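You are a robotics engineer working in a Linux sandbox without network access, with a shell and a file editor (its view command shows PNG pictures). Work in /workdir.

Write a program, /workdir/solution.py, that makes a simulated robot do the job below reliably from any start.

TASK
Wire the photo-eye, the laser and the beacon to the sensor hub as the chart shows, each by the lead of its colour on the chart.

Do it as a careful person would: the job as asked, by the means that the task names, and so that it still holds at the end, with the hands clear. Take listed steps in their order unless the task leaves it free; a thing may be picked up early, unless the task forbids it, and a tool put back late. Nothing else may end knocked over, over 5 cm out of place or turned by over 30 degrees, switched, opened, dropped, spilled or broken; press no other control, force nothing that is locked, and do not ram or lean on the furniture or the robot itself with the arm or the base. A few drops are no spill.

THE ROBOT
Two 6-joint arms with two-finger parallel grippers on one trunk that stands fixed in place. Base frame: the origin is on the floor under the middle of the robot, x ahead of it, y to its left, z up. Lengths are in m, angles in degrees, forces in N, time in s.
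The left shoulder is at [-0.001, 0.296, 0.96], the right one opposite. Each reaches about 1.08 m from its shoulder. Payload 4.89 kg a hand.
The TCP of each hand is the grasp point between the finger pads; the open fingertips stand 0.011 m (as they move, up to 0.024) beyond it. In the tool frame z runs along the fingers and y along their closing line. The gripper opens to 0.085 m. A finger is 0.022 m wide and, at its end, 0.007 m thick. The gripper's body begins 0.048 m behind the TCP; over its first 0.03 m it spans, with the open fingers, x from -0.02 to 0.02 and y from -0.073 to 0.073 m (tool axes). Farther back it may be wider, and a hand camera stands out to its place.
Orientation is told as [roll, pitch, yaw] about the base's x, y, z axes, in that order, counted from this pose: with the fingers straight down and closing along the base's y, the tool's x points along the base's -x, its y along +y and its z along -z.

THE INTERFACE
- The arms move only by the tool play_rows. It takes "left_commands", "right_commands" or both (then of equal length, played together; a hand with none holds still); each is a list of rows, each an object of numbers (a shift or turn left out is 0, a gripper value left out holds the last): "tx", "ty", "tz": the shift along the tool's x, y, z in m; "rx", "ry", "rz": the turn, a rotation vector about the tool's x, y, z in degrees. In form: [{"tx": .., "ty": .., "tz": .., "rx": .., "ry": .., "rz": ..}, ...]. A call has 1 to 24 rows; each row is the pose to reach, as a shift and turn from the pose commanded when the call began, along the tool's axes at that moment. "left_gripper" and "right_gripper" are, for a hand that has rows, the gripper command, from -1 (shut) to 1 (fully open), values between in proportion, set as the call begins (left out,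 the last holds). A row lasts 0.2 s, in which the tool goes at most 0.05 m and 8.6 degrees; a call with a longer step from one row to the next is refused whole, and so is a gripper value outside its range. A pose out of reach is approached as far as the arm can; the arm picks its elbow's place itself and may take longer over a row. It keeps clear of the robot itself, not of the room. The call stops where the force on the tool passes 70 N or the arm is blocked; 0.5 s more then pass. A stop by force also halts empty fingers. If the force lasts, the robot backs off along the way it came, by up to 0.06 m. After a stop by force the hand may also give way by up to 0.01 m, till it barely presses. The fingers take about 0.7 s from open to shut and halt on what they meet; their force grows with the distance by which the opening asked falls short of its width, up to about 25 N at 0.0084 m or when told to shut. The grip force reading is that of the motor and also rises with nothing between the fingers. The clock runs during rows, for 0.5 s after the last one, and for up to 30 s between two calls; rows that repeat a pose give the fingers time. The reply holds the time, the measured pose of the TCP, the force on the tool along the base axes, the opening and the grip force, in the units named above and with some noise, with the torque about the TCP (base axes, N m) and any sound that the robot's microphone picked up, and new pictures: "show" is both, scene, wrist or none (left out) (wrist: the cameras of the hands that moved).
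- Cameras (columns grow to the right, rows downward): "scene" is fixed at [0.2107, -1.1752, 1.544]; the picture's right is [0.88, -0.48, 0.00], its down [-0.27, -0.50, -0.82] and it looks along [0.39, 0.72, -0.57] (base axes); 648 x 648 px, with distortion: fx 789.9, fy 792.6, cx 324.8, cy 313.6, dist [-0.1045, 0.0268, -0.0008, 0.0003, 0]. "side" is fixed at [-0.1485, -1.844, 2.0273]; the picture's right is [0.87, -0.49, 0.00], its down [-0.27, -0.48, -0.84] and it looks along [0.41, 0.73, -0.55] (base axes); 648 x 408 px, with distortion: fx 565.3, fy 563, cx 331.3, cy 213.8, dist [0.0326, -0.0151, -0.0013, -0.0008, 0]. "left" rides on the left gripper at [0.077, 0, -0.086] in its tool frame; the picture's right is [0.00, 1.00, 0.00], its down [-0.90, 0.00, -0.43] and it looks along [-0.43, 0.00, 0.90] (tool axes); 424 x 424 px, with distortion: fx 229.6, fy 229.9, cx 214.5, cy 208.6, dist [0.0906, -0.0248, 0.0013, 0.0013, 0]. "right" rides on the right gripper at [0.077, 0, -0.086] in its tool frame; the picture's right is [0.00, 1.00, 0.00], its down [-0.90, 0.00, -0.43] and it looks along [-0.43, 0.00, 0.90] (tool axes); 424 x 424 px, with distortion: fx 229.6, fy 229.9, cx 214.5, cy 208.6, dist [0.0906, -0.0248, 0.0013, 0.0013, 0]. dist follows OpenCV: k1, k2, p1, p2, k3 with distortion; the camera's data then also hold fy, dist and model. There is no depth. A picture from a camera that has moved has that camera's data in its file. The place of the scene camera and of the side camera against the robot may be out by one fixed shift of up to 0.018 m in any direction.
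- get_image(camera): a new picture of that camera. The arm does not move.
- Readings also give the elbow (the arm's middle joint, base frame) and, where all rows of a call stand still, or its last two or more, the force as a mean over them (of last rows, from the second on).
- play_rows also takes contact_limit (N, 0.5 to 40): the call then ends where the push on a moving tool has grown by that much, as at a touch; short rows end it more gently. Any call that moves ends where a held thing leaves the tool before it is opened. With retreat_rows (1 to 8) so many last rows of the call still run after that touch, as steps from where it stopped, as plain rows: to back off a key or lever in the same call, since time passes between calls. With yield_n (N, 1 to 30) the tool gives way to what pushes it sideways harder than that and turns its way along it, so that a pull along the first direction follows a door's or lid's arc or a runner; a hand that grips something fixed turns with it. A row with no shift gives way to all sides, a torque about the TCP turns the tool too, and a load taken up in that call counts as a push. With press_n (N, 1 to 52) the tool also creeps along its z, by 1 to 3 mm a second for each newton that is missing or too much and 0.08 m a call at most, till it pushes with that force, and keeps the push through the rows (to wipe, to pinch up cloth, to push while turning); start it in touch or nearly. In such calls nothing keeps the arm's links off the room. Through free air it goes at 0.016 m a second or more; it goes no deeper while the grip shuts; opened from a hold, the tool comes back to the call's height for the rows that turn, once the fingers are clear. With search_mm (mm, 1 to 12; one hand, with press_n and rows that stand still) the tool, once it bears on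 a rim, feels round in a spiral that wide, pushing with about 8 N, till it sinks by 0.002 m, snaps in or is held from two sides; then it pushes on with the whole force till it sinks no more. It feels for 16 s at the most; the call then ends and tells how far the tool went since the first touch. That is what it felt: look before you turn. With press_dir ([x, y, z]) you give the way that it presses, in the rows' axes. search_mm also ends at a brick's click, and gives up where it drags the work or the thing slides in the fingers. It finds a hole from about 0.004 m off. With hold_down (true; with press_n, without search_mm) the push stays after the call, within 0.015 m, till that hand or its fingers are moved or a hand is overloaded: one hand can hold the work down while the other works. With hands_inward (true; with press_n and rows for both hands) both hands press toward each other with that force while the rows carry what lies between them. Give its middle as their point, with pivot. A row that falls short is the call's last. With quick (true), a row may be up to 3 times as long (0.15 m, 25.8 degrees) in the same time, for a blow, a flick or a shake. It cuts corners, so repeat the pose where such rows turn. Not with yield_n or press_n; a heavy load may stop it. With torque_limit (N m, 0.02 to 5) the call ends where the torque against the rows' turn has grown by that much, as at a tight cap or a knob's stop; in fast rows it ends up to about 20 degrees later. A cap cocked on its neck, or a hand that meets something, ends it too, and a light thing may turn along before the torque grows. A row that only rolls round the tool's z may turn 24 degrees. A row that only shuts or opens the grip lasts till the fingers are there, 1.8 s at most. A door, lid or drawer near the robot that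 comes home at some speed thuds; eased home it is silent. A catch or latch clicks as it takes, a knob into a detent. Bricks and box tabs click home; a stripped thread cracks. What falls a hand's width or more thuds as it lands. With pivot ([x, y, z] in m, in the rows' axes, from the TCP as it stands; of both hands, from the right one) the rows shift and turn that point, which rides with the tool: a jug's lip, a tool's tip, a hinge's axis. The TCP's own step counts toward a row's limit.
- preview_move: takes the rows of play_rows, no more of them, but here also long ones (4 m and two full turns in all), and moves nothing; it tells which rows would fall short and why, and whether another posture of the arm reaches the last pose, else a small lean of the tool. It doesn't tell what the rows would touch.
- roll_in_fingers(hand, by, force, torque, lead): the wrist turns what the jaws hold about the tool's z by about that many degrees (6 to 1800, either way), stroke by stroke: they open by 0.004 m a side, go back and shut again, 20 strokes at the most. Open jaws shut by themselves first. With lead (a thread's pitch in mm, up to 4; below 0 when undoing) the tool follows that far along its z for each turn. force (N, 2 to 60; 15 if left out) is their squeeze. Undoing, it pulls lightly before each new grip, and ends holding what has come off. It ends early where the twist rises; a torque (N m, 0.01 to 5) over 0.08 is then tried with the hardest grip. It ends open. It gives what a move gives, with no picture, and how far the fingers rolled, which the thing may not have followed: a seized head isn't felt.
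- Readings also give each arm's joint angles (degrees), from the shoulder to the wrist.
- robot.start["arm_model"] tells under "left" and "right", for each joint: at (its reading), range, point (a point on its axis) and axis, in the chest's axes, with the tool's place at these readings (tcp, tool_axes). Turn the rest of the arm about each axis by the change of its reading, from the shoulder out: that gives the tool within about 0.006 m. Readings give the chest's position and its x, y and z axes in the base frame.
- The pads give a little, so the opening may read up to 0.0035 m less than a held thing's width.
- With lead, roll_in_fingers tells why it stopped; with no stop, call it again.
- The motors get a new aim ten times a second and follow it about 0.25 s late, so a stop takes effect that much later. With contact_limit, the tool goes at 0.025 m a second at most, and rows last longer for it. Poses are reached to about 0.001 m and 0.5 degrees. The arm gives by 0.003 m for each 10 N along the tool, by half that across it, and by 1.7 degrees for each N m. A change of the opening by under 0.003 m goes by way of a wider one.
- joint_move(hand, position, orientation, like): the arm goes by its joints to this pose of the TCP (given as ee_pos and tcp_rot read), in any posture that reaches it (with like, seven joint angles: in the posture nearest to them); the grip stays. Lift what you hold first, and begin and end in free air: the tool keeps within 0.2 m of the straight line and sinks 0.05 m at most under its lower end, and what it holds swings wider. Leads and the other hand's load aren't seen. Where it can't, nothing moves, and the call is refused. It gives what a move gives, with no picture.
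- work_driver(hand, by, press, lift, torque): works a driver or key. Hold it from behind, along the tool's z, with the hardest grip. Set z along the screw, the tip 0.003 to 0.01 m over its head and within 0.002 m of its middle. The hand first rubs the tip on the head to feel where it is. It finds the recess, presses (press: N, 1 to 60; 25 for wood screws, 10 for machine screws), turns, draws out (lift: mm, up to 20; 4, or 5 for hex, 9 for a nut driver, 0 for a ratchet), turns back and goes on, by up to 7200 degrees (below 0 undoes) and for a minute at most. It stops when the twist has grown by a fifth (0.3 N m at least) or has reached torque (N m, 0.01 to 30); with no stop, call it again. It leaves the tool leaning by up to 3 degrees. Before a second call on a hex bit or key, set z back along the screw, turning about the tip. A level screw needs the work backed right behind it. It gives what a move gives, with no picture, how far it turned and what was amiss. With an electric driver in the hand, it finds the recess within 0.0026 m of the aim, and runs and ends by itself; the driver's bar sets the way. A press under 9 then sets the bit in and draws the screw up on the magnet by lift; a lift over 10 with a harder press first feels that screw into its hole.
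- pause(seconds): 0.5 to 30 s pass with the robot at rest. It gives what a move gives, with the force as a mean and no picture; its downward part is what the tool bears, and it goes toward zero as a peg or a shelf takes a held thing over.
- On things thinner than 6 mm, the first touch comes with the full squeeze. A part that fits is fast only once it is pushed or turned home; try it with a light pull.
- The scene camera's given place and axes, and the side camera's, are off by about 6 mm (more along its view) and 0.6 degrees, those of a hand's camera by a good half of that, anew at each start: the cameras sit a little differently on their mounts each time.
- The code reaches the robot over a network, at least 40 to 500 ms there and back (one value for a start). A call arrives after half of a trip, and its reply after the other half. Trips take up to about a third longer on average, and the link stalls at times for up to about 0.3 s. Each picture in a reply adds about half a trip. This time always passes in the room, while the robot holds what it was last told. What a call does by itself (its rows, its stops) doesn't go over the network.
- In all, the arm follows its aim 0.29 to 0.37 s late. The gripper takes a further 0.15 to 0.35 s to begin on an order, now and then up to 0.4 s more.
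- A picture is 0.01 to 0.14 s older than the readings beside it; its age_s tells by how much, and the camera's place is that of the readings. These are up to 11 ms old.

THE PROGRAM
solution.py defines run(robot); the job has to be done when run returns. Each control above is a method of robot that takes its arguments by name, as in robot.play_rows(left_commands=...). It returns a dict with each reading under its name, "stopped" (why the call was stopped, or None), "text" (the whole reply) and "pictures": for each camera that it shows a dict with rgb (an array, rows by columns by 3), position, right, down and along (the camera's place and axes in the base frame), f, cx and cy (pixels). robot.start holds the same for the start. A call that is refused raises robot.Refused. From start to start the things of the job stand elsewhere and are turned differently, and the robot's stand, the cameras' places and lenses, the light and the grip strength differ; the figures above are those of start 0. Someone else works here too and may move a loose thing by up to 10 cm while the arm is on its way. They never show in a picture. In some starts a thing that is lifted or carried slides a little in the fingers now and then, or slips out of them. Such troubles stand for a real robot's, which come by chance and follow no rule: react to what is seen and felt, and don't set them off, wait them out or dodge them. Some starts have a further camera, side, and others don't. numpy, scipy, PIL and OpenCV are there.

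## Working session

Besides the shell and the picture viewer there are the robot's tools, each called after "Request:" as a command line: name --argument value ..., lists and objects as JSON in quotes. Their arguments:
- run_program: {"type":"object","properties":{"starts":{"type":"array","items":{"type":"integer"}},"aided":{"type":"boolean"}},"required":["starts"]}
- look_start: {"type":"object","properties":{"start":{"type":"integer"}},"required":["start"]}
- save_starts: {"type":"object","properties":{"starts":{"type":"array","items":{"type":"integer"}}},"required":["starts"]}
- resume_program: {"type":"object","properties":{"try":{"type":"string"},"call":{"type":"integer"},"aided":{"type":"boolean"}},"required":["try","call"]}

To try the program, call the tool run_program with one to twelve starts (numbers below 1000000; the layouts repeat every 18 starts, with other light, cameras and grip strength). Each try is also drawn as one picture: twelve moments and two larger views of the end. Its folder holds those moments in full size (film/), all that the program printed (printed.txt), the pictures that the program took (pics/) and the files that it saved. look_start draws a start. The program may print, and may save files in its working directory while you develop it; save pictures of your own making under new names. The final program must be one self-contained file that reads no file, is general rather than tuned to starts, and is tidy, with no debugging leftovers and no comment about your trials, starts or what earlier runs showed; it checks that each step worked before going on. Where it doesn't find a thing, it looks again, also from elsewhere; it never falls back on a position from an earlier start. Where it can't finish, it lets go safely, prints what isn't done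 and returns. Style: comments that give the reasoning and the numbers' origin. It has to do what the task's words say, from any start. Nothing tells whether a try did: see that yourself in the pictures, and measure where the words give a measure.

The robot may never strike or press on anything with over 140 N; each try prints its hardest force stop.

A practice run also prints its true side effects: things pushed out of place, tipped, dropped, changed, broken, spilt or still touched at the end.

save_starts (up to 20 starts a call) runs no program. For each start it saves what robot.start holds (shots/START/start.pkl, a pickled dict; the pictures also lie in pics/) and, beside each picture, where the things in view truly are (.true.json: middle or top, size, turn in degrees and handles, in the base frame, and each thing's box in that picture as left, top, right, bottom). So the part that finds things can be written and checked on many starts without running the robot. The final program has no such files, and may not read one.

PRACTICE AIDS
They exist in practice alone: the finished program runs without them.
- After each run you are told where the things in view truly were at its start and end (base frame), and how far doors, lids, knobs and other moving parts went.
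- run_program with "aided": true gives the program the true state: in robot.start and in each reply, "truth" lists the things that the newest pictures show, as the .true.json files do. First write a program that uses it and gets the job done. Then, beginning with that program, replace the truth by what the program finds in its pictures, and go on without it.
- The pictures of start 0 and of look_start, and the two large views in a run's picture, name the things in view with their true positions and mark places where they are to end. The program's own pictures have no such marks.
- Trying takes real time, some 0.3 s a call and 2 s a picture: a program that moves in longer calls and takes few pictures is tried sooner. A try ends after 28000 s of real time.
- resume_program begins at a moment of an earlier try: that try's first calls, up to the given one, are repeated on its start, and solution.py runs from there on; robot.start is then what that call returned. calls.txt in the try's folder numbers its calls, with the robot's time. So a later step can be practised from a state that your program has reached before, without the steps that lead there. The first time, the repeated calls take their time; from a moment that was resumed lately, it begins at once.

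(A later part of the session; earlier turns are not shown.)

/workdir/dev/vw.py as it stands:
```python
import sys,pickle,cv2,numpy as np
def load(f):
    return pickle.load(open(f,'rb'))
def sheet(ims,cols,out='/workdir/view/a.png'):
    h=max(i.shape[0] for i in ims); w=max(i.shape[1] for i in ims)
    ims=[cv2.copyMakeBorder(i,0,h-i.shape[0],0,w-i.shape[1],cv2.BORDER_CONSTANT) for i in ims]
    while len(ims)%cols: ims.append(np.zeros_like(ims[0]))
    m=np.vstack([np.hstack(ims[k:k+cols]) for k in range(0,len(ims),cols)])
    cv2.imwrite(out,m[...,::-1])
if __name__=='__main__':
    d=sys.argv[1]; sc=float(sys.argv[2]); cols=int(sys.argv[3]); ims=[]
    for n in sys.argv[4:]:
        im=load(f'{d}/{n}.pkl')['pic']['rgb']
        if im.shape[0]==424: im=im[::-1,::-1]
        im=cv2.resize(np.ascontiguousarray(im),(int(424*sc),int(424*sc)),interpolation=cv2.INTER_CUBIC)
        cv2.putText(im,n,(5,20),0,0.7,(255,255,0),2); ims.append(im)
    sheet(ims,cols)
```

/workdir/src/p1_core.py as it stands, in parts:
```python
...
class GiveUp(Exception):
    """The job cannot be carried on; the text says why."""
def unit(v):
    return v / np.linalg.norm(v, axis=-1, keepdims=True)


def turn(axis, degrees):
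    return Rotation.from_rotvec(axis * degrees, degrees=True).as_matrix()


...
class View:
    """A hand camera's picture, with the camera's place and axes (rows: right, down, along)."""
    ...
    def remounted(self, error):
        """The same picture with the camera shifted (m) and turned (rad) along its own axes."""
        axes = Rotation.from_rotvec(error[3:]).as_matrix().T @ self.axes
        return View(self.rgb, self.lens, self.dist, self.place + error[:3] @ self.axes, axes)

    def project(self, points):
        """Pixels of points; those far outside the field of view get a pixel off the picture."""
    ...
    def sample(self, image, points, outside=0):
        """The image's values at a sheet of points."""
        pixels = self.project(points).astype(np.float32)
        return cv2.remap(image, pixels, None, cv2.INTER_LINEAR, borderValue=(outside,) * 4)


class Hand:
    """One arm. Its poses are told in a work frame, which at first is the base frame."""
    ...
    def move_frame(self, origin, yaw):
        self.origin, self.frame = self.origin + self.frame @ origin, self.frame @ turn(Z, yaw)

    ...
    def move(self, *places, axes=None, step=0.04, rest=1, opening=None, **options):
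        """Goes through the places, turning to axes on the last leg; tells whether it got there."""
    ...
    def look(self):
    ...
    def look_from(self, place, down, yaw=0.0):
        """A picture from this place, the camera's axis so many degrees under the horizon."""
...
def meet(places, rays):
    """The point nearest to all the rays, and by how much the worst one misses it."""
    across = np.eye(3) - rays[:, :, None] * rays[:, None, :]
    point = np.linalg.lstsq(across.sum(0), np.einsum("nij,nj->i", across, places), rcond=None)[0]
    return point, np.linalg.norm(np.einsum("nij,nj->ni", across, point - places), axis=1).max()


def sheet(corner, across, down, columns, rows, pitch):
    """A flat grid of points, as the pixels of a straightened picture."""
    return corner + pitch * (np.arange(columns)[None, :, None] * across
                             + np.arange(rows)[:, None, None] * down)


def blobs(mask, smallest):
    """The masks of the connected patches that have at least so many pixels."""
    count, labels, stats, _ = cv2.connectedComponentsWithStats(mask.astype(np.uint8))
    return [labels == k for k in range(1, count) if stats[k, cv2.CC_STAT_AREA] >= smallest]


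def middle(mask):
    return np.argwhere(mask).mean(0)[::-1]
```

Request:
run_program --starts '[0,2,7,9,12,16,107,115]' --aided true

```text
start 0: the program ran to its end; ended at 39 s after 31 calls; force stops 0; side effects: none; picture: runs/007_start0/film.png
truly, at the start (base frame, m): yellow lead middle [0.711, -0.235, 0.724]; yellow plug middle [0.747, -0.013, 0.727], turned -9.0 degrees; yellow plug middle [0.667, -0.454, 0.727], turned 167.0 degrees; green lead middle [0.688, -0.344, 0.723]; green plug middle [0.649, -0.126, 0.727], turned 7.0 degrees; green plug middle [0.725, -0.562, 0.727], turned -176.0 degrees; orange lead middle [0.795, -0.385, 0.723]; orange plug middle [0.793, -0.161, 0.727], turned 1.0 degrees; orange plug middle [0.798, -0.608, 0.727], turned -179.0 degrees; folded orange t-shirt middle [0.773, 0.204, 0.751], turned -89.0 degrees; folded yellow t-shirt middle [0.77, 0.208, 0.73], turned -91.0 degrees
truly, at the end (base frame, m): yellow lead middle [0.711, -0.235, 0.724]; yellow plug middle [0.747, -0.013, 0.727], turned -9.0 degrees; yellow plug middle [0.667, -0.454, 0.727], turned 167.0 degrees; green lead middle [0.688, -0.344, 0.723]; green plug middle [0.649, -0.126, 0.727], turned 7.0 degrees; green plug middle [0.725, -0.562, 0.727], turned -176.0 degrees; orange lead middle [0.795, -0.385, 0.723]; orange plug middle [0.793, -0.161, 0.727], turned 1.0 degrees; orange plug middle [0.798, -0.608, 0.727], turned -179.0 degrees; outer mould wall middle [0.83, -0.96, 0.745], turned -90.0 degrees; outer mould wall middle [0.88, -0.96, 0.745], turned -90.0 degrees; brass wing nut middle [0.77, -0.97, 0.731], turned -90.0 degrees; middle mould wall middle [0.93, -0.96, 0.745], turned -90.0 degrees
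0.488755678367748 [ 0.83723938 -0.31326537  0.69909691] [0.99999665 0.00258924 0.        ]

start 2: the program ran to its end; ended at 40 s after 31 calls; force stops 0; side effects: none; picture: runs/007_start2/film.png
truly, at the start (base frame, m): yellow lead middle [0.699, -0.204, 0.724]; yellow plug middle [0.711, 0.019, 0.727], turned -2.0 degrees; yellow plug middle [0.689, -0.427, 0.727], turned -180.0 degrees; green lead middle [0.646, -0.303, 0.723]; green plug middle [0.642, -0.079, 0.727], turned 1.0 degrees; green plug middle [0.65, -0.527, 0.727], turned -179.0 degrees; orange lead middle [0.716, -0.352, 0.724]; orange plug middle [0.727, -0.13, 0.728], turned -5.0 degrees; orange plug middle [0.709, -0.575, 0.727], turned 179.0 degrees; folded orange t-shirt middle [0.723, 0.254, 0.751], turned -89.0 degrees; folded yellow t-shirt middle [0.72, 0.258, 0.73], turned -91.0 degrees
truly, at the end (base frame, m): yellow lead middle [0.699, -0.204, 0.724]; yellow plug middle [0.711, 0.019, 0.727], turned -2.0 degrees; yellow plug middle [0.689, -0.427, 0.727], turned -180.0 degrees; green lead middle [0.646, -0.303, 0.723]; green plug middle [0.642, -0.079, 0.727], turned 1.0 degrees; green plug middle [0.65, -0.527, 0.727], turned -179.0 degrees; orange lead middle [0.716, -0.352, 0.724]; orange plug middle [0.727, -0.13, 0.728], turned -5.0 degrees; orange plug middle [0.709, -0.575, 0.727], turned 179.0 degrees; outer mould wall middle [0.78, -0.91, 0.745], turned -90.0 degrees; outer mould wall middle [0.83, -0.91, 0.745], turned -90.0 degrees; brass wing nut middle [0.72, -0.92, 0.731], turned -90.0 degrees; middle mould wall middle [0.88, -0.91, 0.745], turned -90.0 degrees
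0.4823630319711677 [ 0.78933914 -0.26727526  0.7064478 ] [0.9999162  0.01294559 0.        ]

start 7: the program ran to its end; ended at 49 s after 31 calls; force stops 0; side effects: none; picture: runs/007_start7/film.png
truly, at the start (base frame, m): yellow lead middle [0.636, -0.186, 0.723]; yellow plug middle [0.618, 0.036, 0.727], turned 5.0 degrees; yellow plug middle [0.655, -0.409, 0.727], turned -175.0 degrees; green lead middle [0.617, -0.312, 0.723]; green plug middle [0.603, -0.088, 0.727], turned 4.0 degrees; green plug middle [0.63, -0.535, 0.727], turned -176.0 degrees; orange lead middle [0.685, -0.305, 0.723]; orange plug middle [0.671, -0.082, 0.727], turned 4.0 degrees; orange plug middle [0.7, -0.529, 0.727], turned -176.0 degrees; folded orange t-shirt middle [0.673, 0.254, 0.751], turned -89.0 degrees
truly, at the end (base frame, m): yellow lead middle [0.636, -0.186, 0.723]; yellow plug middle [0.618, 0.036, 0.727], turned 5.0 degrees; yellow plug middle [0.655, -0.409, 0.727], turned -175.0 degrees; green lead middle [0.617, -0.312, 0.723]; green plug middle [0.603, -0.088, 0.727], turned 4.0 degrees; green plug middle [0.63, -0.535, 0.727], turned -176.0 degrees; orange lead middle [0.685, -0.305, 0.723]; orange plug middle [0.671, -0.082, 0.727], turned 4.0 degrees; orange plug middle [0.7, -0.529, 0.727], turned -176.0 degrees; outer mould wall middle [0.73, -0.91, 0.745], turned -90.0 degrees; brass wing nut middle [0.67, -0.92, 0.731], turned -90.0 degrees; outer mould wall middle [0.78, -0.91, 0.745], turned -90.0 degrees; middle mould wall middle [0.83, -0.91, 0.745], turned -90.0 degrees; folded orange t-shirt middle [0.673, 0.254, 0.751], turned -89.0 degrees; folded yellow t-shirt middle [0.67, 0.257, 0.73], turned -91.0 degrees
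0.49791271282818395 [ 0.73922604 -0.26194879  0.7034197 ] [ 0.99985535 -0.01700846  0.        ]

start 9: the program ran to its end; ended at 50 s after 31 calls; force stops 0; side effects: none; picture: runs/007_start9/film.png
truly, at the start (base frame, m): yellow lead middle [0.752, -0.263, 0.726]; yellow plug middle [0.729, -0.043, 0.727], turned 14.0 degrees; yellow plug middle [0.704, -0.473, 0.727], turned 153.0 degrees; green lead middle [0.619, -0.294, 0.723]; green plug middle [0.626, -0.07, 0.727], turned -2.0 degrees; green plug middle [0.613, -0.517, 0.727], turned 178.0 degrees; orange lead middle [0.754, -0.33, 0.725]; orange plug middle [0.756, -0.108, 0.727], turned 0.0 degrees; orange plug middle [0.717, -0.547, 0.727], turned 162.0 degrees
truly, at the end (base frame, m): yellow lead middle [0.752, -0.263, 0.726]; yellow plug middle [0.729, -0.043, 0.727], turned 14.0 degrees; yellow plug middle [0.704, -0.473, 0.727], turned 153.0 degrees; green lead middle [0.619, -0.294, 0.723]; green plug middle [0.626, -0.07, 0.727], turned -2.0 degrees; green plug middle [0.613, -0.517, 0.727], turned 178.0 degrees; orange lead middle [0.754, -0.33, 0.725]; orange plug middle [0.756, -0.108, 0.727], turned 0.0 degrees; orange plug middle [0.717, -0.547, 0.727], turned 162.0 degrees; outer mould wall middle [0.78, -0.96, 0.745], turned -90.0 degrees; brass wing nut middle [0.72, -0.97, 0.731], turned -90.0 degrees; outer mould wall middle [0.83, -0.96, 0.745], turned -90.0 degrees; middle mould wall middle [0.88, -0.96, 0.745], turned -90.0 degrees
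0.4923847858720794 [ 0.79700228 -0.30892512  0.70074741] [ 0.99912839 -0.0417427   0.        ]

start 12: the program ran to its end; ended at 49 s after 31 calls; force stops 0; side effects: none; picture: runs/007_start12/film.png
truly, at the start (base frame, m): yellow lead middle [0.695, -0.194, 0.723]; yellow plug middle [0.66, 0.027, 0.727], turned 11.0 degrees; yellow plug middle [0.745, -0.413, 0.727], turned -160.0 degrees; green lead middle [0.629, -0.342, 0.723]; green plug middle [0.607, -0.119, 0.727], turned 6.0 degrees; green plug middle [0.651, -0.564, 0.727], turned -174.0 degrees; orange lead middle [0.707, -0.341, 0.724]; orange plug middle [0.716, -0.121, 0.728], turned -11.0 degrees; orange plug middle [0.712, -0.564, 0.727], turned 178.0 degrees; folded orange t-shirt middle [0.723, 0.254, 0.751], turned -89.0 degrees; folded yellow t-shirt middle [0.72, 0.257, 0.73], turned -91.0 degrees
truly, at the end (base frame, m): yellow lead middle [0.695, -0.194, 0.723]; yellow plug middle [0.66, 0.027, 0.727], turned 11.0 degrees; yellow plug middle [0.745, -0.413, 0.727], turned -160.0 degrees; green lead middle [0.629, -0.342, 0.723]; green plug middle [0.607, -0.119, 0.727], turned 6.0 degrees; green plug middle [0.651, -0.564, 0.727], turned -174.0 degrees; orange lead middle [0.707, -0.341, 0.724]; orange plug middle [0.716, -0.121, 0.728], turned -11.0 degrees; orange plug middle [0.712, -0.564, 0.727], turned 178.0 degrees; outer mould wall middle [0.78, -0.91, 0.745], turned -90.0 degrees; brass wing nut middle [0.72, -0.92, 0.731], turned -90.0 degrees; outer mould wall middle [0.83, -0.91, 0.745], turned -90.0 degrees; middle mould wall middle [0.88, -0.91, 0.745], turned -90.0 degrees
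0.49687155247733106 [ 0.7919987  -0.25883678  0.70761355] [ 0.99976595 -0.02163428  0.        ]

start 16: the program ran to its end; ended at 41 s after 31 calls; force stops 0; side effects: none; picture: runs/007_start16/film.png
truly, at the start (base frame, m): yellow lead middle [0.663, -0.176, 0.724]; yellow plug middle [0.705, 0.043, 0.727], turned -10.0 degrees; yellow plug middle [0.616, -0.395, 0.728], turned 165.0 degrees; green lead middle [0.641, -0.348, 0.723]; green plug middle [0.658, -0.126, 0.727], turned -6.0 degrees; green plug middle [0.622, -0.57, 0.727], turned 175.0 degrees; orange lead middle [0.728, -0.311, 0.723]; orange plug middle [0.733, -0.088, 0.727], turned -1.0 degrees; orange plug middle [0.723, -0.535, 0.727], turned 179.0 degrees
truly, at the end (base frame, m): yellow lead middle [0.663, -0.176, 0.724]; yellow plug middle [0.705, 0.043, 0.727], turned -10.0 degrees; yellow plug middle [0.616, -0.395, 0.728], turned 165.0 degrees; green lead middle [0.641, -0.348, 0.723]; green plug middle [0.658, -0.126, 0.727], turned -6.0 degrees; green plug middle [0.622, -0.57, 0.727], turned 175.0 degrees; orange lead middle [0.728, -0.311, 0.723]; orange plug middle [0.733, -0.088, 0.727], turned -1.0 degrees; orange plug middle [0.723, -0.535, 0.727], turned 179.0 degrees; outer mould wall middle [0.78, -0.91, 0.745], turned -90.0 degrees; brass wing nut middle [0.72, -0.92, 0.731], turned -90.0 degrees; outer mould wall middle [0.83, -0.91, 0.745], turned -90.0 degrees; middle mould wall middle [0.88, -0.91, 0.745], turned -90.0 degrees
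0.48742027846105634 [ 0.78794128 -0.26585004  0.6992598 ] [ 0.9999624  -0.00867143  0.        ]

start 107: the program ran to its end; ended at 48 s after 35 calls; force stops 0; side effects: none; picture: runs/007_start107/film.png
truly, at the start (base frame, m): yellow lead middle [0.71, -0.274, 0.723]; yellow plug middle [0.686, -0.053, 0.727], turned 10.0 degrees; yellow plug middle [0.689, -0.493, 0.727], turned 164.0 degrees; green lead middle [0.653, -0.34, 0.723]; green plug middle [0.622, -0.119, 0.727], turned 8.0 degrees; green plug middle [0.686, -0.561, 0.727], turned -170.0 degrees; orange lead middle [0.775, -0.357, 0.723]; orange plug middle [0.791, -0.134, 0.727], turned -4.0 degrees; orange plug middle [0.758, -0.58, 0.727], turned 174.0 degrees; folded orange t-shirt middle [0.773, 0.204, 0.751], turned -89.0 degrees; folded yellow t-shirt middle [0.77, 0.208, 0.73], turned -91.0 degrees
truly, at the end (base frame, m): yellow lead middle [0.71, -0.274, 0.723]; yellow plug middle [0.686, -0.053, 0.727], turned 10.0 degrees; yellow plug middle [0.689, -0.493, 0.727], turned 164.0 degrees; green lead middle [0.653, -0.34, 0.723]; green plug middle [0.622, -0.119, 0.727], turned 8.0 degrees; green plug middle [0.686, -0.561, 0.727], turned -170.0 degrees; orange lead middle [0.775, -0.357, 0.723]; orange plug middle [0.791, -0.134, 0.727], turned -4.0 degrees; orange plug middle [0.758, -0.58, 0.727], turned 174.0 degrees; outer mould wall middle [0.83, -0.96, 0.745], turned -90.0 degrees; brass wing nut middle [0.77, -0.97, 0.731], turned -90.0 degrees; outer mould wall middle [0.88, -0.96, 0.745], turned -90.0 degrees; middle mould wall middle [0.93, -0.96, 0.745], turned -90.0 degrees
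0.5037696355186803 [ 0.849691   -0.30413575  0.69999426] [ 0.99858571 -0.05316568  0.        ]

start 115: the program ran to its end; ended at 47 s after 31 calls; force stops 0; side effects: none; picture: runs/007_start115/film.png
truly, at the start (base frame, m): yellow lead middle [0.636, -0.186, 0.723]; yellow plug middle [0.617, 0.037, 0.727], turned 5.0 degrees; yellow plug middle [0.655, -0.409, 0.727], turned -175.0 degrees; green lead middle [0.617, -0.311, 0.723]; green plug middle [0.603, -0.088, 0.727], turned 4.0 degrees; green plug middle [0.631, -0.535, 0.727], turned -176.0 degrees; orange lead middle [0.686, -0.305, 0.723]; orange plug middle [0.671, -0.082, 0.727], turned 4.0 degrees; orange plug middle [0.7, -0.528, 0.727], turned -176.0 degrees; folded orange t-shirt middle [0.673, 0.254, 0.751], turned -89.0 degrees; folded yellow t-shirt middle [0.67, 0.258, 0.73], turned -91.0 degrees
truly, at the end (base frame, m): yellow lead middle [0.636, -0.186, 0.723]; yellow plug middle [0.617, 0.037, 0.727], turned 5.0 degrees; yellow plug middle [0.655, -0.409, 0.727], turned -175.0 degrees; green lead middle [0.617, -0.311, 0.723]; green plug middle [0.603, -0.088, 0.727], turned 4.0 degrees; green plug middle [0.631, -0.535, 0.727], turned -176.0 degrees; orange lead middle [0.686, -0.305, 0.723]; orange plug middle [0.671, -0.082, 0.727], turned 4.0 degrees; orange plug middle [0.7, -0.528, 0.727], turned -176.0 degrees; outer mould wall middle [0.73, -0.91, 0.745], turned -90.0 degrees; brass wing nut middle [0.67, -0.92, 0.731], turned -90.0 degrees; outer mould wall middle [0.78, -0.91, 0.745], turned -90.0 degrees; middle mould wall middle [0.83, -0.91, 0.745], turned -90.0 degrees; folded orange t-shirt middle [0.673, 0.254, 0.751], turned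 -89.0 degrees; folded yellow t-shirt middle [0.67, 0.258, 0.73], turned -91.0 degrees
0.5034278351993767 [ 0.7427531  -0.25399616  0.70949534] [ 0.99936258 -0.03569908  0.        ]
```

```bash
cd /workdir; cat > dev/lib.py <<'E'
import sys,pickle,glob,numpy as np,cv2
sys.path.insert(0,'/workdir/dev')
from vw import sheet as vsheet
def load_src():
    g={}
    for f in sorted(glob.glob('/workdir/src/p*.py')): exec(compile(open(f).read(),f,'exec'),g)
    return g
globals().update(load_src())
def LOG(d): return pickle.load(open(f'/workdir/runs/{d}/log.pkl','rb'))
def mkview(o,origin=np.zeros(3),frame=np.eye(3),err=np.zeros(6)):
    class R:
        start=o
        def get_image(s,camera): return o
    h=Hand(R(),'right'); h.origin=origin; h.frame=frame; h.camera_error=err; return h.look()
def pics(log): return [o for n,k,o in log if n=='get_image' and 'right' in o['pictures']]
def flip(im,sc=1): return cv2.resize(np.ascontiguousarray(im[::-1,::-1]),None,fx=sc,fy=sc,interpolation=cv2.INTER_CUBIC if sc>1 else cv2.INTER_AREA)
E
python3 - <<'E'
import sys; sys.path.insert(0,'/workdir/dev')
from lib import *
P=pics(LOG('007_start107'))
vsheet([flip(o['pictures']['right']['rgb'],0.75) for o in P],6)
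E
```

```text
(no output)
```

View /workdir/view/a.png

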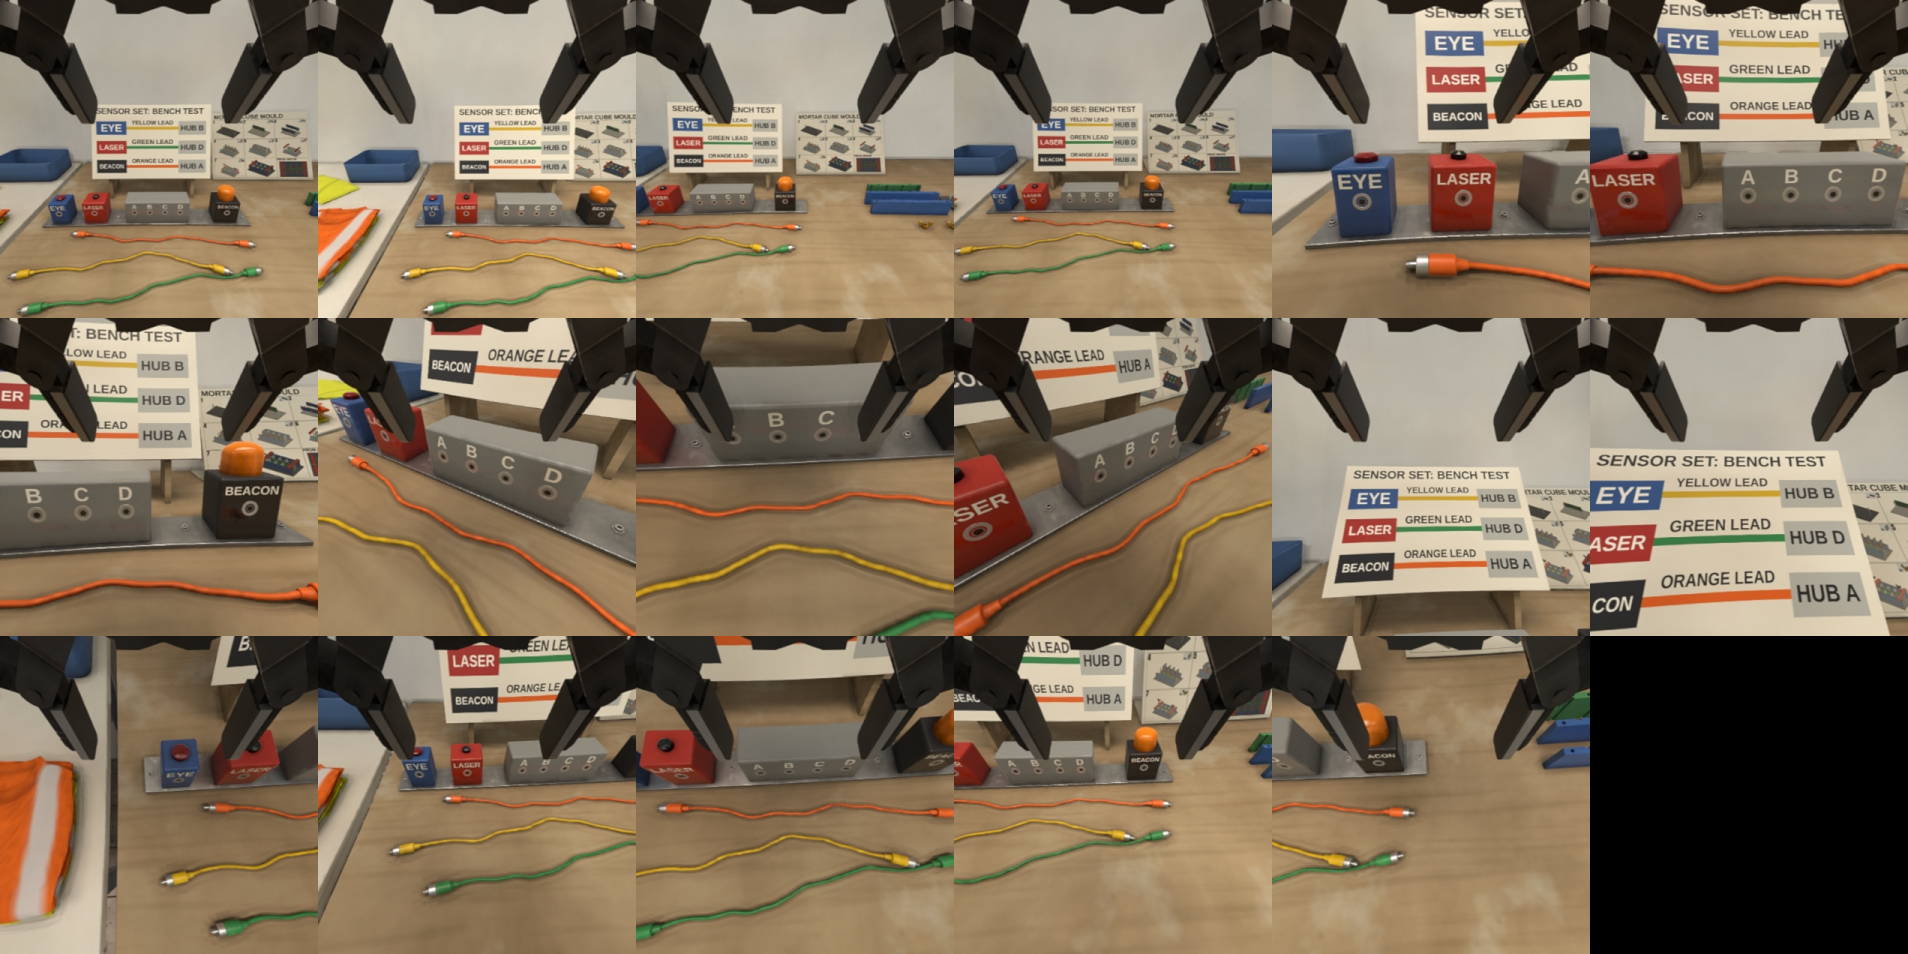

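```bash
cd /workdir; cat > dev/g5.py <<'E'
from lib import *
for d in sorted(glob.glob('/workdir/runs/007_start*')):
    d=d.split('/')[-1]; P=pics(LOG(d)); o=P[-4]; v=mkview(o); v2=mkview(P[-2])
    out=d[4:]
    def lc(c): c=np.array(c,float)+3; return np.array([np.log(c[0]/c[1]),np.log(c[2]/c[1]),np.log(c[1])])
    b=np.median(v.rgb[:120,120:300].reshape(-1,3),0); out+=f' bench {b} {lc(b)[:2].round(2)} {(lc(np.median(v2.rgb[:120,120:300].reshape(-1,3),0))-lc(b)).round(2)}'
    r,g,bl=v.rgb.astype(float).transpose(2,0,1)+3
    U=np.log(r/g)-lc(b)[0]; V=np.log(bl/g)-lc(b)[1]; W=np.log(g)-lc(b)[2]
    for nm,m in dict(y=(V<-0.5)&(U<0.25),o=(U>0.4)&(V<-0.05)&(U<0.9),g=(U<-0.7)&(V<0.3),r=(U>0.8)&(V>0),b=(V>0.6)&(U<-0.45)).items():
        m[260:]=0; m[:,360:]=0
        m=cv2.erode(m.astype(np.uint8),np.ones((4,4)))>0
        out+=f'\n    {nm} {np.median(U[m]):.2f} {np.median(V[m]):.2f} {np.median(W[m]):.2f}' if nm=='y' else f' | {nm} {np.median(U[m]):.2f} {np.median(V[m]):.2f} {np.median(W[m]):.2f}'
    print(out)
E
cd dev; python3 g5.py
```

```text
start0 bench [142. 117.  90.] [ 0.19 -0.25] [-0.02  0.02  0.13]
    y 0.04 -0.96 0.37 | o 0.60 -0.35 -0.27 | g -0.88 -0.27 0.06 | r 0.86 0.08 -1.00 | b -0.48 0.67 -0.66
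start107 bench [134. 110.  79.] [ 0.19 -0.32] [-0.01  0.02  0.19]
    y 0.03 -0.76 0.35 | o 0.52 -0.29 -0.04 | g -0.85 -0.27 -0.05 | r nan nan nan | b nan nan nan
start115 bench [114.  94.  65.] [ 0.19 -0.36] [-0.01  0.02  0.17]
    y 0.05 -1.02 0.42 | o 0.53 -0.31 0.04 | g -0.87 -0.27 0.13 | r 0.90 0.10 -0.62 | b -0.52 0.73 -0.59
start12 bench [130. 111.  89.] [ 0.15 -0.21] [-0.01  0.01  0.12]
    y 0.06 -0.91 0.35 | o 0.53 -0.32 -0.02 | g -0.82 -0.25 0.07 | r nan nan nan | b -0.48 0.66 -0.68
start16 bench [171. 155. 125.] [ 0.1  -0.21] [0.   0.03 0.06]
    y 0.01 -0.89 0.37 | o 0.56 -0.50 -0.23 | g -0.85 -0.27 0.01 | r nan nan nan | b nan nan nan
start2 bench [140. 114.  89.] [ 0.2  -0.24] [-0.    0.01  0.01]
    y 0.05 -0.93 0.31 | o 0.52 -0.27 -0.10 | g -0.81 -0.24 0.10 | r nan nan nan | b nan nan nan
start7 bench [129. 113.  90.] [ 0.13 -0.22] [-0.    0.01  0.09]
    y 0.05 -1.03 0.39 | o 0.55 -0.32 -0.04 | g -0.84 -0.27 0.03 | r nan nan nan | b -0.49 0.68 -0.59
start9 bench [122. 109.  88.] [ 0.11 -0.21] [-0.01  0.02  0.24]
    y 0.05 -0.79 0.35 | o 0.49 -0.33 -0.15 | g -0.89 -0.29 0.08 | r 0.91 0.13 -0.71 | b -0.58 0.72 -0.29
numpy/_core/fromnumeric.py:3860: RuntimeWarning: Mean of empty slice.
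  return _methods._mean(a, axis=axis, dtype=dtype,
numpy/_core/_methods.py:144: RuntimeWarning: invalid value encountered in scalar divide
  ret = ret.dtype.type(ret / rcount)
```

```bash
cd /workdir; cat > dev/g6.py <<'E'
from lib import *
TR={0:(0.831,-0.310),2:(0.781,-0.260),7:(0.731,-0.260),9:(0.781,-0.310),12:(0.781,-0.26),16:(0.781,-0.26),107:(0.831,-0.31),115:(0.731,-0.26)}
ims=[]
for s in (2,12,16,115):
    P=pics(LOG(f'007_start{s}'))[-13:]
    row=[]
    for k,y in ((0,0.245),(0,0.145),(1,0.03),(1,-0.0625),(2,-0.245),(3,-0.02),(4,-0.02),(5,-0.02)):
        v=mkview(P[k],np.array([*TR[s],0.72]))
        row.append(v.sample(v.rgb,sheet(np.array([0,y+0.028,0.085]),-Y,-Z,224,220,0.00025)))
    ims.append(np.hstack(row))
vsheet(ims,1)
E
cd dev; python3 g6.py
```

```text
(no output)
```

View /workdir/view/a.png

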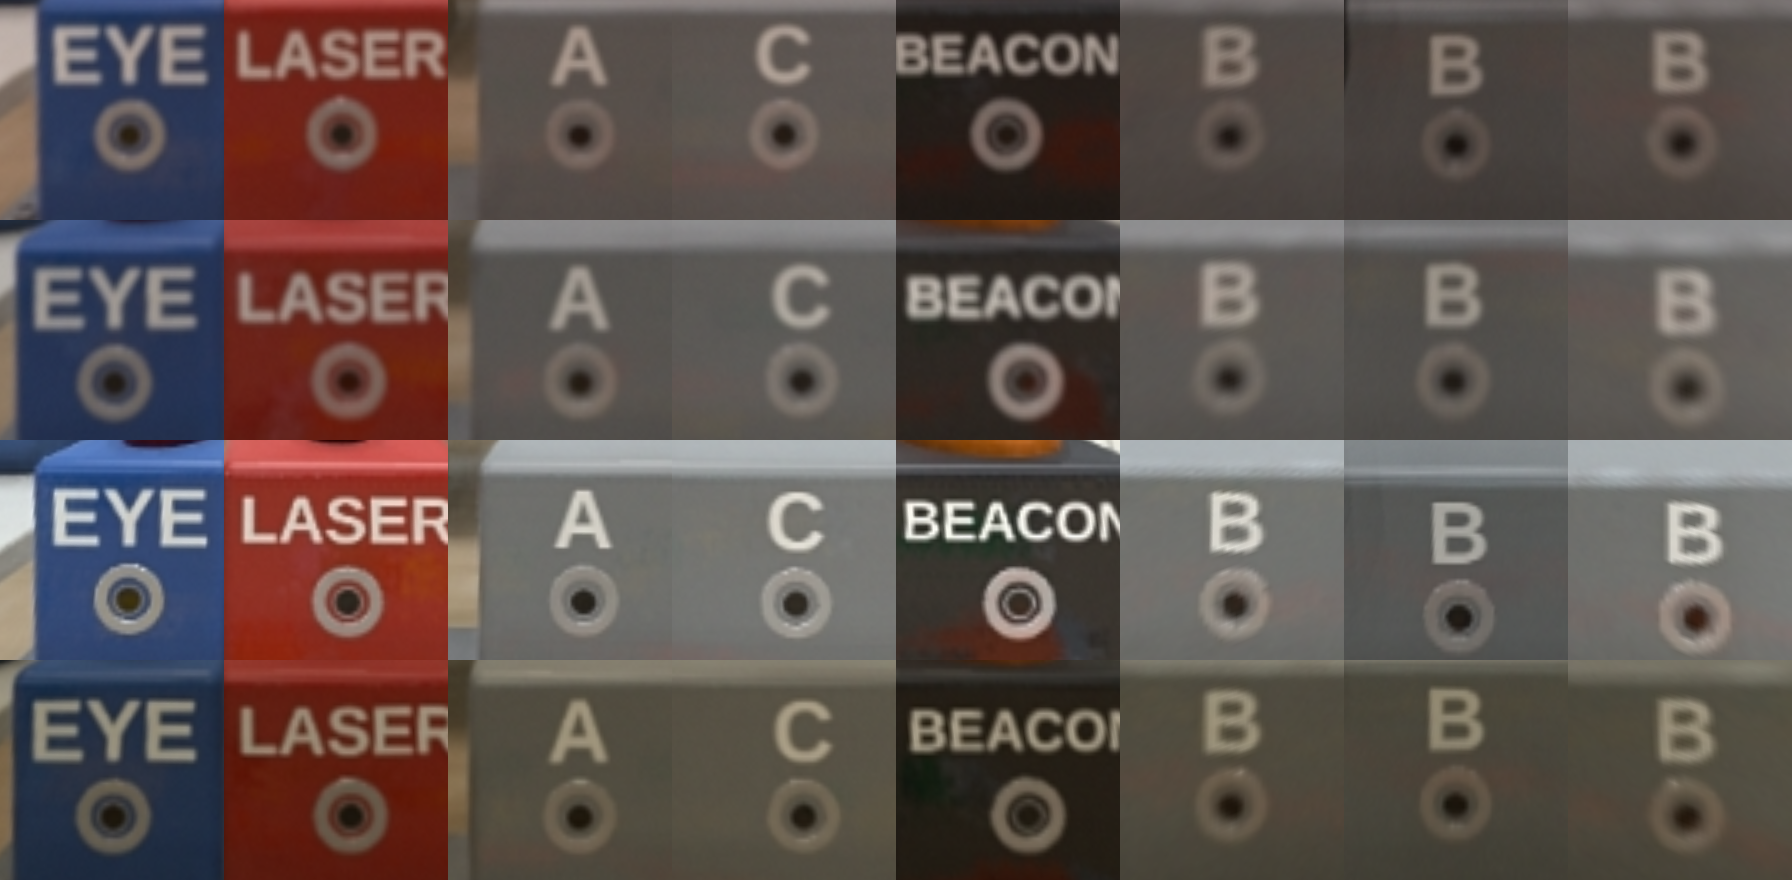

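```bash
cd /workdir; cat > src/p2_coarse.py <<'E'
# ---------------------------------------------------------------- colours

# log(red / green) and log(blue / green) of each paint, less those of the bare bench in the same
# picture. Telling colours against the bench takes out the cast of the light and of the camera.
PAINTS = {"yellow": (0.04, -0.93), "green": (-0.85, -0.27), "orange": (0.54, -0.31),
          "red": (0.89, 0.10), "blue": (-0.50, 0.69), "amber": (0.45, -0.75)}
LEADS = ("yellow", "green", "orange")


def log_colour(rgb):
    # The 4 grey levels keep the grain of dark pixels from counting as colour.
    r, g, b = np.moveaxis(np.log(np.asarray(rgb, np.float32) + 4), -1, 0)
    return np.stack([r - g, b - g, g], -1)


def bench_colour(view):
    """The median colour of the nearest part of the picture, which the bench fills."""
    return np.median(log_colour(view.rgb[20:190, 120:304]).reshape(-1, 3), 0)


def paint_share(rgb, bench, paint):
    """For each pixel, the share of it (0 to 1) that this paint covers."""
    colour = log_colour(rgb) - bench
    ratio = (colour[..., 0] + 1j * colour[..., 1]) / complex(*PAINTS[paint])
    # The paints' hues lie 36 degrees or more apart; the black fingers are under a quarter as
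    # bright as the bench.
    in_hue = np.clip((26 - abs(np.angle(ratio, deg=True))) / 10, 0, 1)
    lit = np.clip((colour[..., 2] + np.maximum(colour[..., 0], 0) + 1.4) / 0.3, 0, 1)
    return (np.clip(ratio.real, 0, 1) * in_hue * lit).astype(np.float32)


# ---------------------------------------------------------------- the rail and its sockets
# From here on the work frame has x = 0 on the devices' faces with the bench at x < 0, y to the
# left from the middle of the row of devices, and z = 0 on the bench.

DEVICES = {"photo-eye": "blue", "laser": "red", "beacon": "amber"}
SOCKET_HEIGHT = 0.046   # this and the sizes below are measured in straightened close-ups
SOCKET_RING = (0.0057, 0.0088)
SOCKET_HOLE = 0.0032


def spot_devices(views):
    """Rough places of the three devices: coloured patches that stand in one level row."""
    places = np.array([view.place for view in views])
    found = {}
    for name, paint in DEVICES.items():
        rays = []
        for view in views:
            mask = paint_share(cv2.GaussianBlur(view.rgb, (0, 0), 1), bench_colour(view), paint) > 0.5
            # Closing fills the lettering in; opening by 8 pixels, 16 mm, wipes out the leads.
            mask = cv2.morphologyEx(mask.astype(np.uint8), cv2.MORPH_CLOSE, np.ones((4, 4)))
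            mask = cv2.morphologyEx(mask, cv2.MORPH_OPEN, np.ones((8, 8)))
            rays.append([view.rays(middle(blob))[0] for blob in blobs(mask, 90)])
        hits = [meet(places, np.array(pair)) for pair in itertools.product(*rays)]
        found[name] = [point for point, miss in hits if miss < 0.012 and 0.45 < point[0] < 1.1]
    best, least = None, 0.07
    for row in itertools.product(*found.values()):
        # The beacon's dome is 0.055 m above the middle of what shows of a box.
        points = np.array(row) - [0 * Z, 0 * Z, 0.055 * Z]
        centred = points - points.mean(0)
        along = np.linalg.svd(centred[:, :2])[2][0]
        gaps = np.diff(np.sort(centred[:, :2] @ along))
        crooked = np.ptp(centred[:, :2] @ [-along[1], along[0]]) + np.ptp(centred[:, 2])
        if crooked < least and abs(along[1]) > 0.85 and gaps.min() > 0.05 and 0.3 < gaps.sum() < 0.7:
            best, least = dict(zip(found, points)), crooked
    return best


def frame_roughly(hand, devices):
    """Sets the work frame by the devices' rough places; gives each device's y in it."""
    points = np.array(sorted(devices.values(), key=lambda point: point[1]))
    along, centre = unit(points[-1] - points[0]), (points[0] + points[-1]) / 2
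    yaw = np.degrees(np.arctan2(-along[0], along[1]))
    # What shows of a box has its middle 0.025 m behind the face and 0.045 m over the bench.
    hand.move_frame(centre - turn(Z, yaw) @ [0.025, 0, 0.045], yaw)
    return {name: (point - centre) @ along for name, point in devices.items()}


def spot_rings(view):
    """Pixels of the sockets' middles: a light ring round a dark hole, on the straightened faces."""
    pitch, half = 0.0005, 22
    corner = np.array([0, 0.4, SOCKET_HEIGHT + 0.04])
    points = sheet(corner, -Y, -Z, 1600, 160, pitch)
    face = view.sample(view.rgb.min(2).astype(np.float32), points)
    radius = np.hypot(*np.mgrid[-half:half + 1, -half:half + 1]) * pitch
    ring = (radius > SOCKET_RING[0]) & (radius < SOCKET_RING[1])
    # On the black beacon only the ring stands out, on the grey hub mostly the hole.
    score = np.max([cv2.matchTemplate(face, cv2.GaussianBlur(
        np.float32(ring - darkness * (radius < SOCKET_HOLE)), (0, 0), 1.3), cv2.TM_CCOEFF_NORMED)
        for darkness in (0.1, 0.8, 3.5)], axis=0)
    pixels = []
    for row, column in np.argwhere((score > 0.8) & (score == ndimage.maximum_filter(score, 31))):
        near = score[max(row - 1, 0):row + 2, max(column - 1, 0):column + 2]
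        point = points[row + half, column + half]
        if near.shape == (3, 3) and np.linalg.norm(point - view.place) < 0.32:
            # The tops of parabolas through the peak give its place within a pixel.
            for axis, (a, b, c) in ((-Y, near[1]), (-Z, near[:, 1])):
                point = point + axis * pitch * (a - c) / (2 * min(a - 2 * b + c, -1e-6))
            pixels.append(view.project(point))
    return np.reshape(pixels, (-1, 2))


def fit_sockets(views):
    """Fits one level row of sockets, and the camera's mounting error, to the rings seen.

    Gives the row's [x, z, slant], each socket's y, and that error; None if it does not fit.
    The views differ in yaw and pitch, so that a wrong mounting cannot pass for a moved row.
    """
    seen = [(k, pixel) for k, view in enumerate(views) for pixel in spot_rings(view)]
    if len(seen) < 10:
        return None
    owner = np.array([k for k, _ in seen])
    pixels = np.array([pixel for _, pixel in seen])
    places = np.array([views[k].place for k in owner])
    rays = np.array([views[k].rays(pixel)[0] for k, pixel in seen])

    def on_face(x, slant):
        normal = np.array([1, -slant, 0])
        return places + rays * ((x - places @ normal) / (rays @ normal))[:, None]

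    def agreement(face):
        hits = on_face(*face)
        return np.exp(-((hits[:, None] - hits) ** 2).sum(-1) / 0.006 ** 2).sum()

    x, slant = max(itertools.product(np.arange(-0.036, 0.037, 0.002), np.arange(-0.1, 0.101, 0.01)),
                   key=agreement)
    hits = on_face(x, slant)
    level = np.flatnonzero(abs(hits[:, 2] - np.median(hits[:, 2])) < 0.008)
    order = level[np.argsort(hits[level, 1])]
    groups = np.split(order, np.flatnonzero(np.diff(hits[order, 1]) > 0.012) + 1)
    groups = [group for group in groups if len(group) > 1]
    if not groups:
        return None

    def misfit(values):
        (x, z, slant), error, ys = values[:3], values[3:9], values[9:]
        fixed = [view.remounted(error) for view in views]
        misses = [fixed[owner[k]].project(np.array([x + slant * y, y, z])) - pixels[k]
                  for y, group in zip(ys, groups) for k in group]
        # A ring is found to about 0.25 pixels; the mounting is stated to 3 mm and 0.3 degrees.
        return np.r_[np.ravel(misses) / 0.25, error[:3] / 0.003, error[3:] / 0.006]

    start = np.r_[x, np.median(hits[:, 2]), slant, np.zeros(6), [hits[g, 1].mean() for g in groups]]
    fit = least_squares(misfit, start, loss="soft_l1", f_scale=2, x_scale=0.001)
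    return (fit.x[:3], fit.x[9:], fit.x[3:9]) if np.median(abs(fit.fun)) < 2 else None


def letter_picture(ink):
    """A letter cut to its box and brought to one size and contrast, to be compared by a dot product."""
    rows, columns = np.nonzero(ink > 0.5)
    cut = np.pad(ink, 3)[rows.min() + 1:rows.max() + 6, columns.min() + 1:columns.max() + 6]
    cut = cv2.GaussianBlur(cv2.resize(np.float32(cut), (32, 32), interpolation=cv2.INTER_AREA), (0, 0), 1)
    return unit((cut - cut.mean()).ravel())


def hub_letter(views, y):
    """The letter printed 0.02 m above the hub's socket at y, in the view that faces it best."""
    centre = np.array([0, y, SOCKET_HEIGHT + 0.0205])
    view = max(views, key=lambda view: unit(centre - view.place)[0])
    face = view.sample(view.rgb[..., 1], sheet(centre + [0, 0.013, 0.0105], -Y, -Z, 78, 63, 1 / 3000))
    paper, ink = np.percentile(face, (25, 96))
    return letter_picture((face - paper) / max(ink - paper, 1))


def find_sockets(hand):
    """Sets the work frame and the camera's mounting. Gives the devices' sockets by name, and the
    hub's as a list of (y, letter); a socket is told by its y."""
    base = hand.origin, hand.frame
    for x, y, down in ((0.42, -0.27, 28), (0.36, -0.27, 34), (0.36, -0.5, 28), (0.36, -0.05, 28),
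                       (0.48, -0.27, 20), (0.40, -0.30, 24)):
        hand.origin, hand.frame = base
        devices = spot_devices([hand.look_from((x, y + side, 1.12), down) for side in (-0.08, 0.08)])
        if not devices:
            continue
        rough = frame_roughly(hand, devices)
        end = max(rough.values())
        views = [hand.look_from((x, along * end, z), down, yaw) for x, along, z, down, yaw in (
            (-0.19, 0.7, 0.14, 14, 0), (-0.16, 0.4, 0.20, 38, 30), (-0.19, 0.0, 0.14, 14, 0),
            (-0.14, -0.16, 0.21, 52, 0), (-0.16, 0.4, 0.20, 36, -35), (-0.16, -0.5, 0.20, 38, -30),
            (-0.19, -0.65, 0.14, 14, 0))]
        # The second pass sees the rings at their true size, on the face that the first one found.
        for _ in range(2):
            fit = fit_sockets(views)
            if fit is None:
                break
            (x, z, slant), ys, error = fit
            origin, yaw = np.array([x, 0, z - SOCKET_HEIGHT]), -np.degrees(np.arctan(slant))
            hand.move_frame(origin, yaw)
            hand.camera_error = hand.camera_error + error
            views = [View(view.rgb, view.lens, view.dist, (view.place - origin) @ turn(Z, yaw),
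                          view.axes @ turn(Z, yaw)).remounted(error) for view in views]
        else:
            own = {name: ys[np.argmin(abs(ys - y))] for name, y in rough.items()}
            hub = [(y, hub_letter(views, y)) for y in ys if y not in own.values()]
            if len(hub) > len(own) and all(abs(own[name] - rough[name]) < 0.035 for name in own):
                return own, hub
        hand.move(hand.place + [-0.08, 0, 0.15])
    raise GiveUp("the devices and their sockets were not found")


# ---------------------------------------------------------------- the chart

def chart_rows(view, bench, hub):
    """What this view shows of the chart: {device: (the lead's colour, the hub socket's y)}.

    A row is a label in the device's colour, a bar in the lead's colour and a grey label whose
    last letter is compared with the letters on the hub.
    """
    # The chart leans back by about 25 degrees; straightened, a pixel is about 0.6 mm of it.
    down = turn(Y, 25) @ -Z
    page = view.sample(view.rgb, sheet(np.array([0.22, 0.36, 0.38]), -Y, down, 1200, 600, 0.0006))
    # White paper differs from the bench by these logs, as everything colourless does.
    paper = bench + [-0.14, 0.2, 0]
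    rows = {}
    for colour in LEADS:
        mask = (paint_share(page, bench, colour) > 0.45).astype(np.uint8)
        for bar in blobs(cv2.morphologyEx(mask, cv2.MORPH_OPEN, np.ones((3, 25))), 900):
            ys, xs = np.nonzero(bar)
            length = np.ptp(xs)
            line = np.poly1d(np.polyfit(xs, ys, 1))
            if not 150 < length < 450 or np.std(ys - line(xs)) > 0.03 * length:
                continue

            def beside(first, last):
                """The strip along the bar's line between these parts of its length."""
                x, y = np.meshgrid(np.arange(first * length, last * length) + xs.min(),
                                   np.arange(-0.1 * length, 0.1 * length))
                return cv2.remap(page, np.float32(x), np.float32(y + line(x)), cv2.INTER_LINEAR)

            label = log_colour(beside(-0.4, -0.06)).reshape(-1, 3)
            label = np.median(label[label[:, 2] <= np.median(label[:, 2])], 0) - paper
            device = "laser" if label[0] > 0.5 else "photo-eye" if label[1] > 0.27 else "beacon"
            text = beside(1.03, 1.57)[..., 1].astype(float)
            dark, light = np.percentile(text, (3, 70))
            ink = (light - text) / max(light - dark, 1)
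            inked = np.flatnonzero((ink > 0.5).sum(0) > 1)
            # The words are parted by the widest gap; the letter is about as wide as the strip's half.
            gaps = np.diff(inked)
            if len(gaps) == 0 or inked[-1] > text.shape[1] - 3:
                continue
            first = inked[np.argmax(gaps) + 1]
            if not 0.3 < (inked[-1] - first) / text.shape[0] < 0.8:
                continue
            letter = letter_picture(ink[:, max(first - 2, 0):inked[-1] + 3])
            likeness = sorted(((letter @ picture, y) for y, picture in hub), reverse=True)
            if likeness[0][0] > 0.7 and likeness[0][0] > likeness[1][0] + 0.08:
                rows[device] = colour, likeness[0][1]
    return rows


def read_chart(hand, hub):
    """The wiring that the chart asks for: {device: (the lead's colour, the hub socket's y)}."""
    bench = bench_colour(hand.look_from((-0.2, 0, 0.3), 60))
    rows = {}
    for x, y, z in ((-0.17, 0, 0.31), (-0.15, -0.06, 0.27), (-0.2, 0.1, 0.31), (-0.2, -0.12, 0.31),
                    (-0.26, 0, 0.34)):
        rows.update(chart_rows(hand.look_from((x, y, z), 2), bench, hub))
        if all(len(set(column)) == len(DEVICES) for column in list(zip(*rows.values())) or [()]):
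            return {device: rows[device] for device in DEVICES}
    raise GiveUp("the chart could not be read")


E
cat > dev/t1.py <<'E'
from lib import *
import time
TR={0:(0.831,-0.310),2:(0.781,-0.260),7:(0.731,-0.260),9:(0.781,-0.310),12:(0.781,-0.26),16:(0.781,-0.26),107:(0.831,-0.31),115:(0.731,-0.26)}
CAL={}
for s in TR:
    P=pics(LOG(f'007_start{s}')); t0=time.time()
    dev=spot_devices([mkview(o) for o in P[:2]])
    class R: start=P[0]
    h=Hand(R(),'right'); rough=frame_roughly(h,dev)
    print(s,'coarse err',(h.origin-[*TR[s],0.72]).round(4),h.frame[1,0].round(3),end=' ')
    P=P[-13:]
    for it in range(2):
        views=[mkview(o,h.origin,h.frame,h.camera_error) for o in P[:6]]
        (x,z,sl),ys,err=fit_sockets(views)
        h.move_frame(np.array([x,0,z-SOCKET_HEIGHT]),-np.degrees(np.arctan(sl))); h.camera_error=h.camera_error+err
    views=[mkview(o,h.origin,h.frame,h.camera_error) for o in P[:6]]
    print([len(spot_rings(v)) for v in views],'\n   ',((h.origin-[*TR[s],0.72])*1000).round(1)[[0,2]],h.frame[1,0].round(4),((ys+h.origin[1]-TR[s][1])*1000).round(1),(h.camera_error*1000).round(1))
    hub=[(y,hub_letter(views,y)) for y in ys if -0.13<y<0.06]
    b=bench_colour(mkview(P[9]))
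    print('   ',chart_rows(mkview(P[6],h.origin,h.frame,h.camera_error),b,hub),round(time.time()-t0,1))
    CAL[s]=(h.origin,h.frame,h.camera_error,ys)
pickle.dump(CAL,open('/workdir/dev/cal007.pkl','wb'))
E
cd dev; python3 t1.py 2>&1 | sed 's/np.float64//g' | cut -c1-220
```

```text
0 coarse err [ 0.0156  0.0086 -0.0155] -0.047 [3, 5, 4, 4, 2, 4] 
    [-1.6  0.6] -0.0018 [-107.1  -62.1  -17.    27.9  145.5] [ 1.2 -3.3  0.1 -1.5  2.5 -0.9]
    {'photo-eye': ('yellow', (-0.026456947829935684)), 'laser': ('green', (-0.11657106874627896)), 'beacon': ('orange', (0.018438761520312194))} 1.6
Traceback (most recent call last):
  File "/workdir/dev/t1.py", line 9, in <module>
    h=Hand(R(),'right'); rough=frame_roughly(h,dev)
                               ~~~~~~~~~~~~~^^^^^^^
  File "/workdir/src/p2_coarse.py", line 71, in frame_roughly
    points = np.array(sorted(devices.values(), key=lambda point: point[1]))
                             ^^^^^^^^^^^^^^
AttributeError: 'NoneType' object has no attribute 'values'
```

```bash
cd /workdir/dev; ls ../src; cat > t2.py <<'E'
from lib import *
ims=[]
for s in (0,2,7,9,12,16,107,115):
    P=pics(LOG(f'007_start{s}')); v=mkview(P[1]); b=bench_colour(v)
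    sh=np.stack([paint_share(cv2.GaussianBlur(v.rgb,(0,0),1),b,p) for p in ('red','amber','blue')],-1)
    a=flip(v.rgb)[130:330]; c=flip((sh*255).astype(np.uint8))[130:330]
    ims.append(np.vstack([a,c]))
    out=[]
    for n,p in (('eye',(0.245,0.025)),('laser',(0.145,0.025)),('dome',(-0.245,0.10))):
        TR={0:(0.831,-0.310),2:(0.781,-0.260),7:(0.731,-0.260),9:(0.781,-0.310),12:(0.781,-0.26),16:(0.781,-0.26),107:(0.831,-0.31),115:(0.731,-0.26)}[s]
        u,w=v.project(np.array([TR[0]+(0.013 if n=='dome' else 0),TR[1]+p[0],0.72+p[1]])).astype(int)
        out.append((np.median(log_colour(v.rgb[w-2:w+3,max(u-2,0):u+3]).reshape(-1,3),0)-b).round(2))
    print(s,b.round(2),out)
vsheet(ims,4)
E
python3 t2.py 2>&1 | sed 's/array//g; s/, dtype=float32//g'
```

```text
p1_core.py
p2_coarse.py
0 [ 0.17 -0.24  5.02] [([-0.39,  0.63, -0.86]), ([ 0.97, -0.17, -1.3 ]), ([ 0.5 , -1.22, -0.31])]
2 [ 0.2  -0.23  4.74] [([-0.4 ,  0.63, -0.79]), ([ 0.55,  0.07, -1.03]), ([ 0.47, -1.1 , -0.28])]
7 [ 0.13 -0.2   4.8 ] [([-0.41,  0.63, -0.66]), ([ 0.89, -0.11, -1.09]), ([ 0.49, -1.14, -0.26])]
9 [ 0.1  -0.19  4.89] [([-0.35,  0.62, -0.88]), ([ 0.98, -0.23, -1.28]), ([ 0.42, -0.76, -0.05])]
12 [ 0.15 -0.2   4.84] [([-0.39,  0.63, -0.8 ]), ([ 0.9 , -0.09, -1.18]), ([ 0.49, -1.1 , -0.26])]
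16 [ 0.1  -0.18  5.11] [([-0.4 ,  0.63, -0.79]), ([ 0.9 , -0.09, -1.17]), ([ 0.48, -1.12, -0.2 ])]
107 [ 0.18 -0.3   4.98] [([-0.35,  0.61, -0.92]), ([ 0.91, -0.13, -1.27]), ([ 0.49, -1.07, -0.33])]
115 [ 0.17 -0.33  4.48] [([-0.43,  0.68, -0.65]), ([ 0.96, -0.19, -1.18]), ([ 0.52, -1.39, -0.26])]
```

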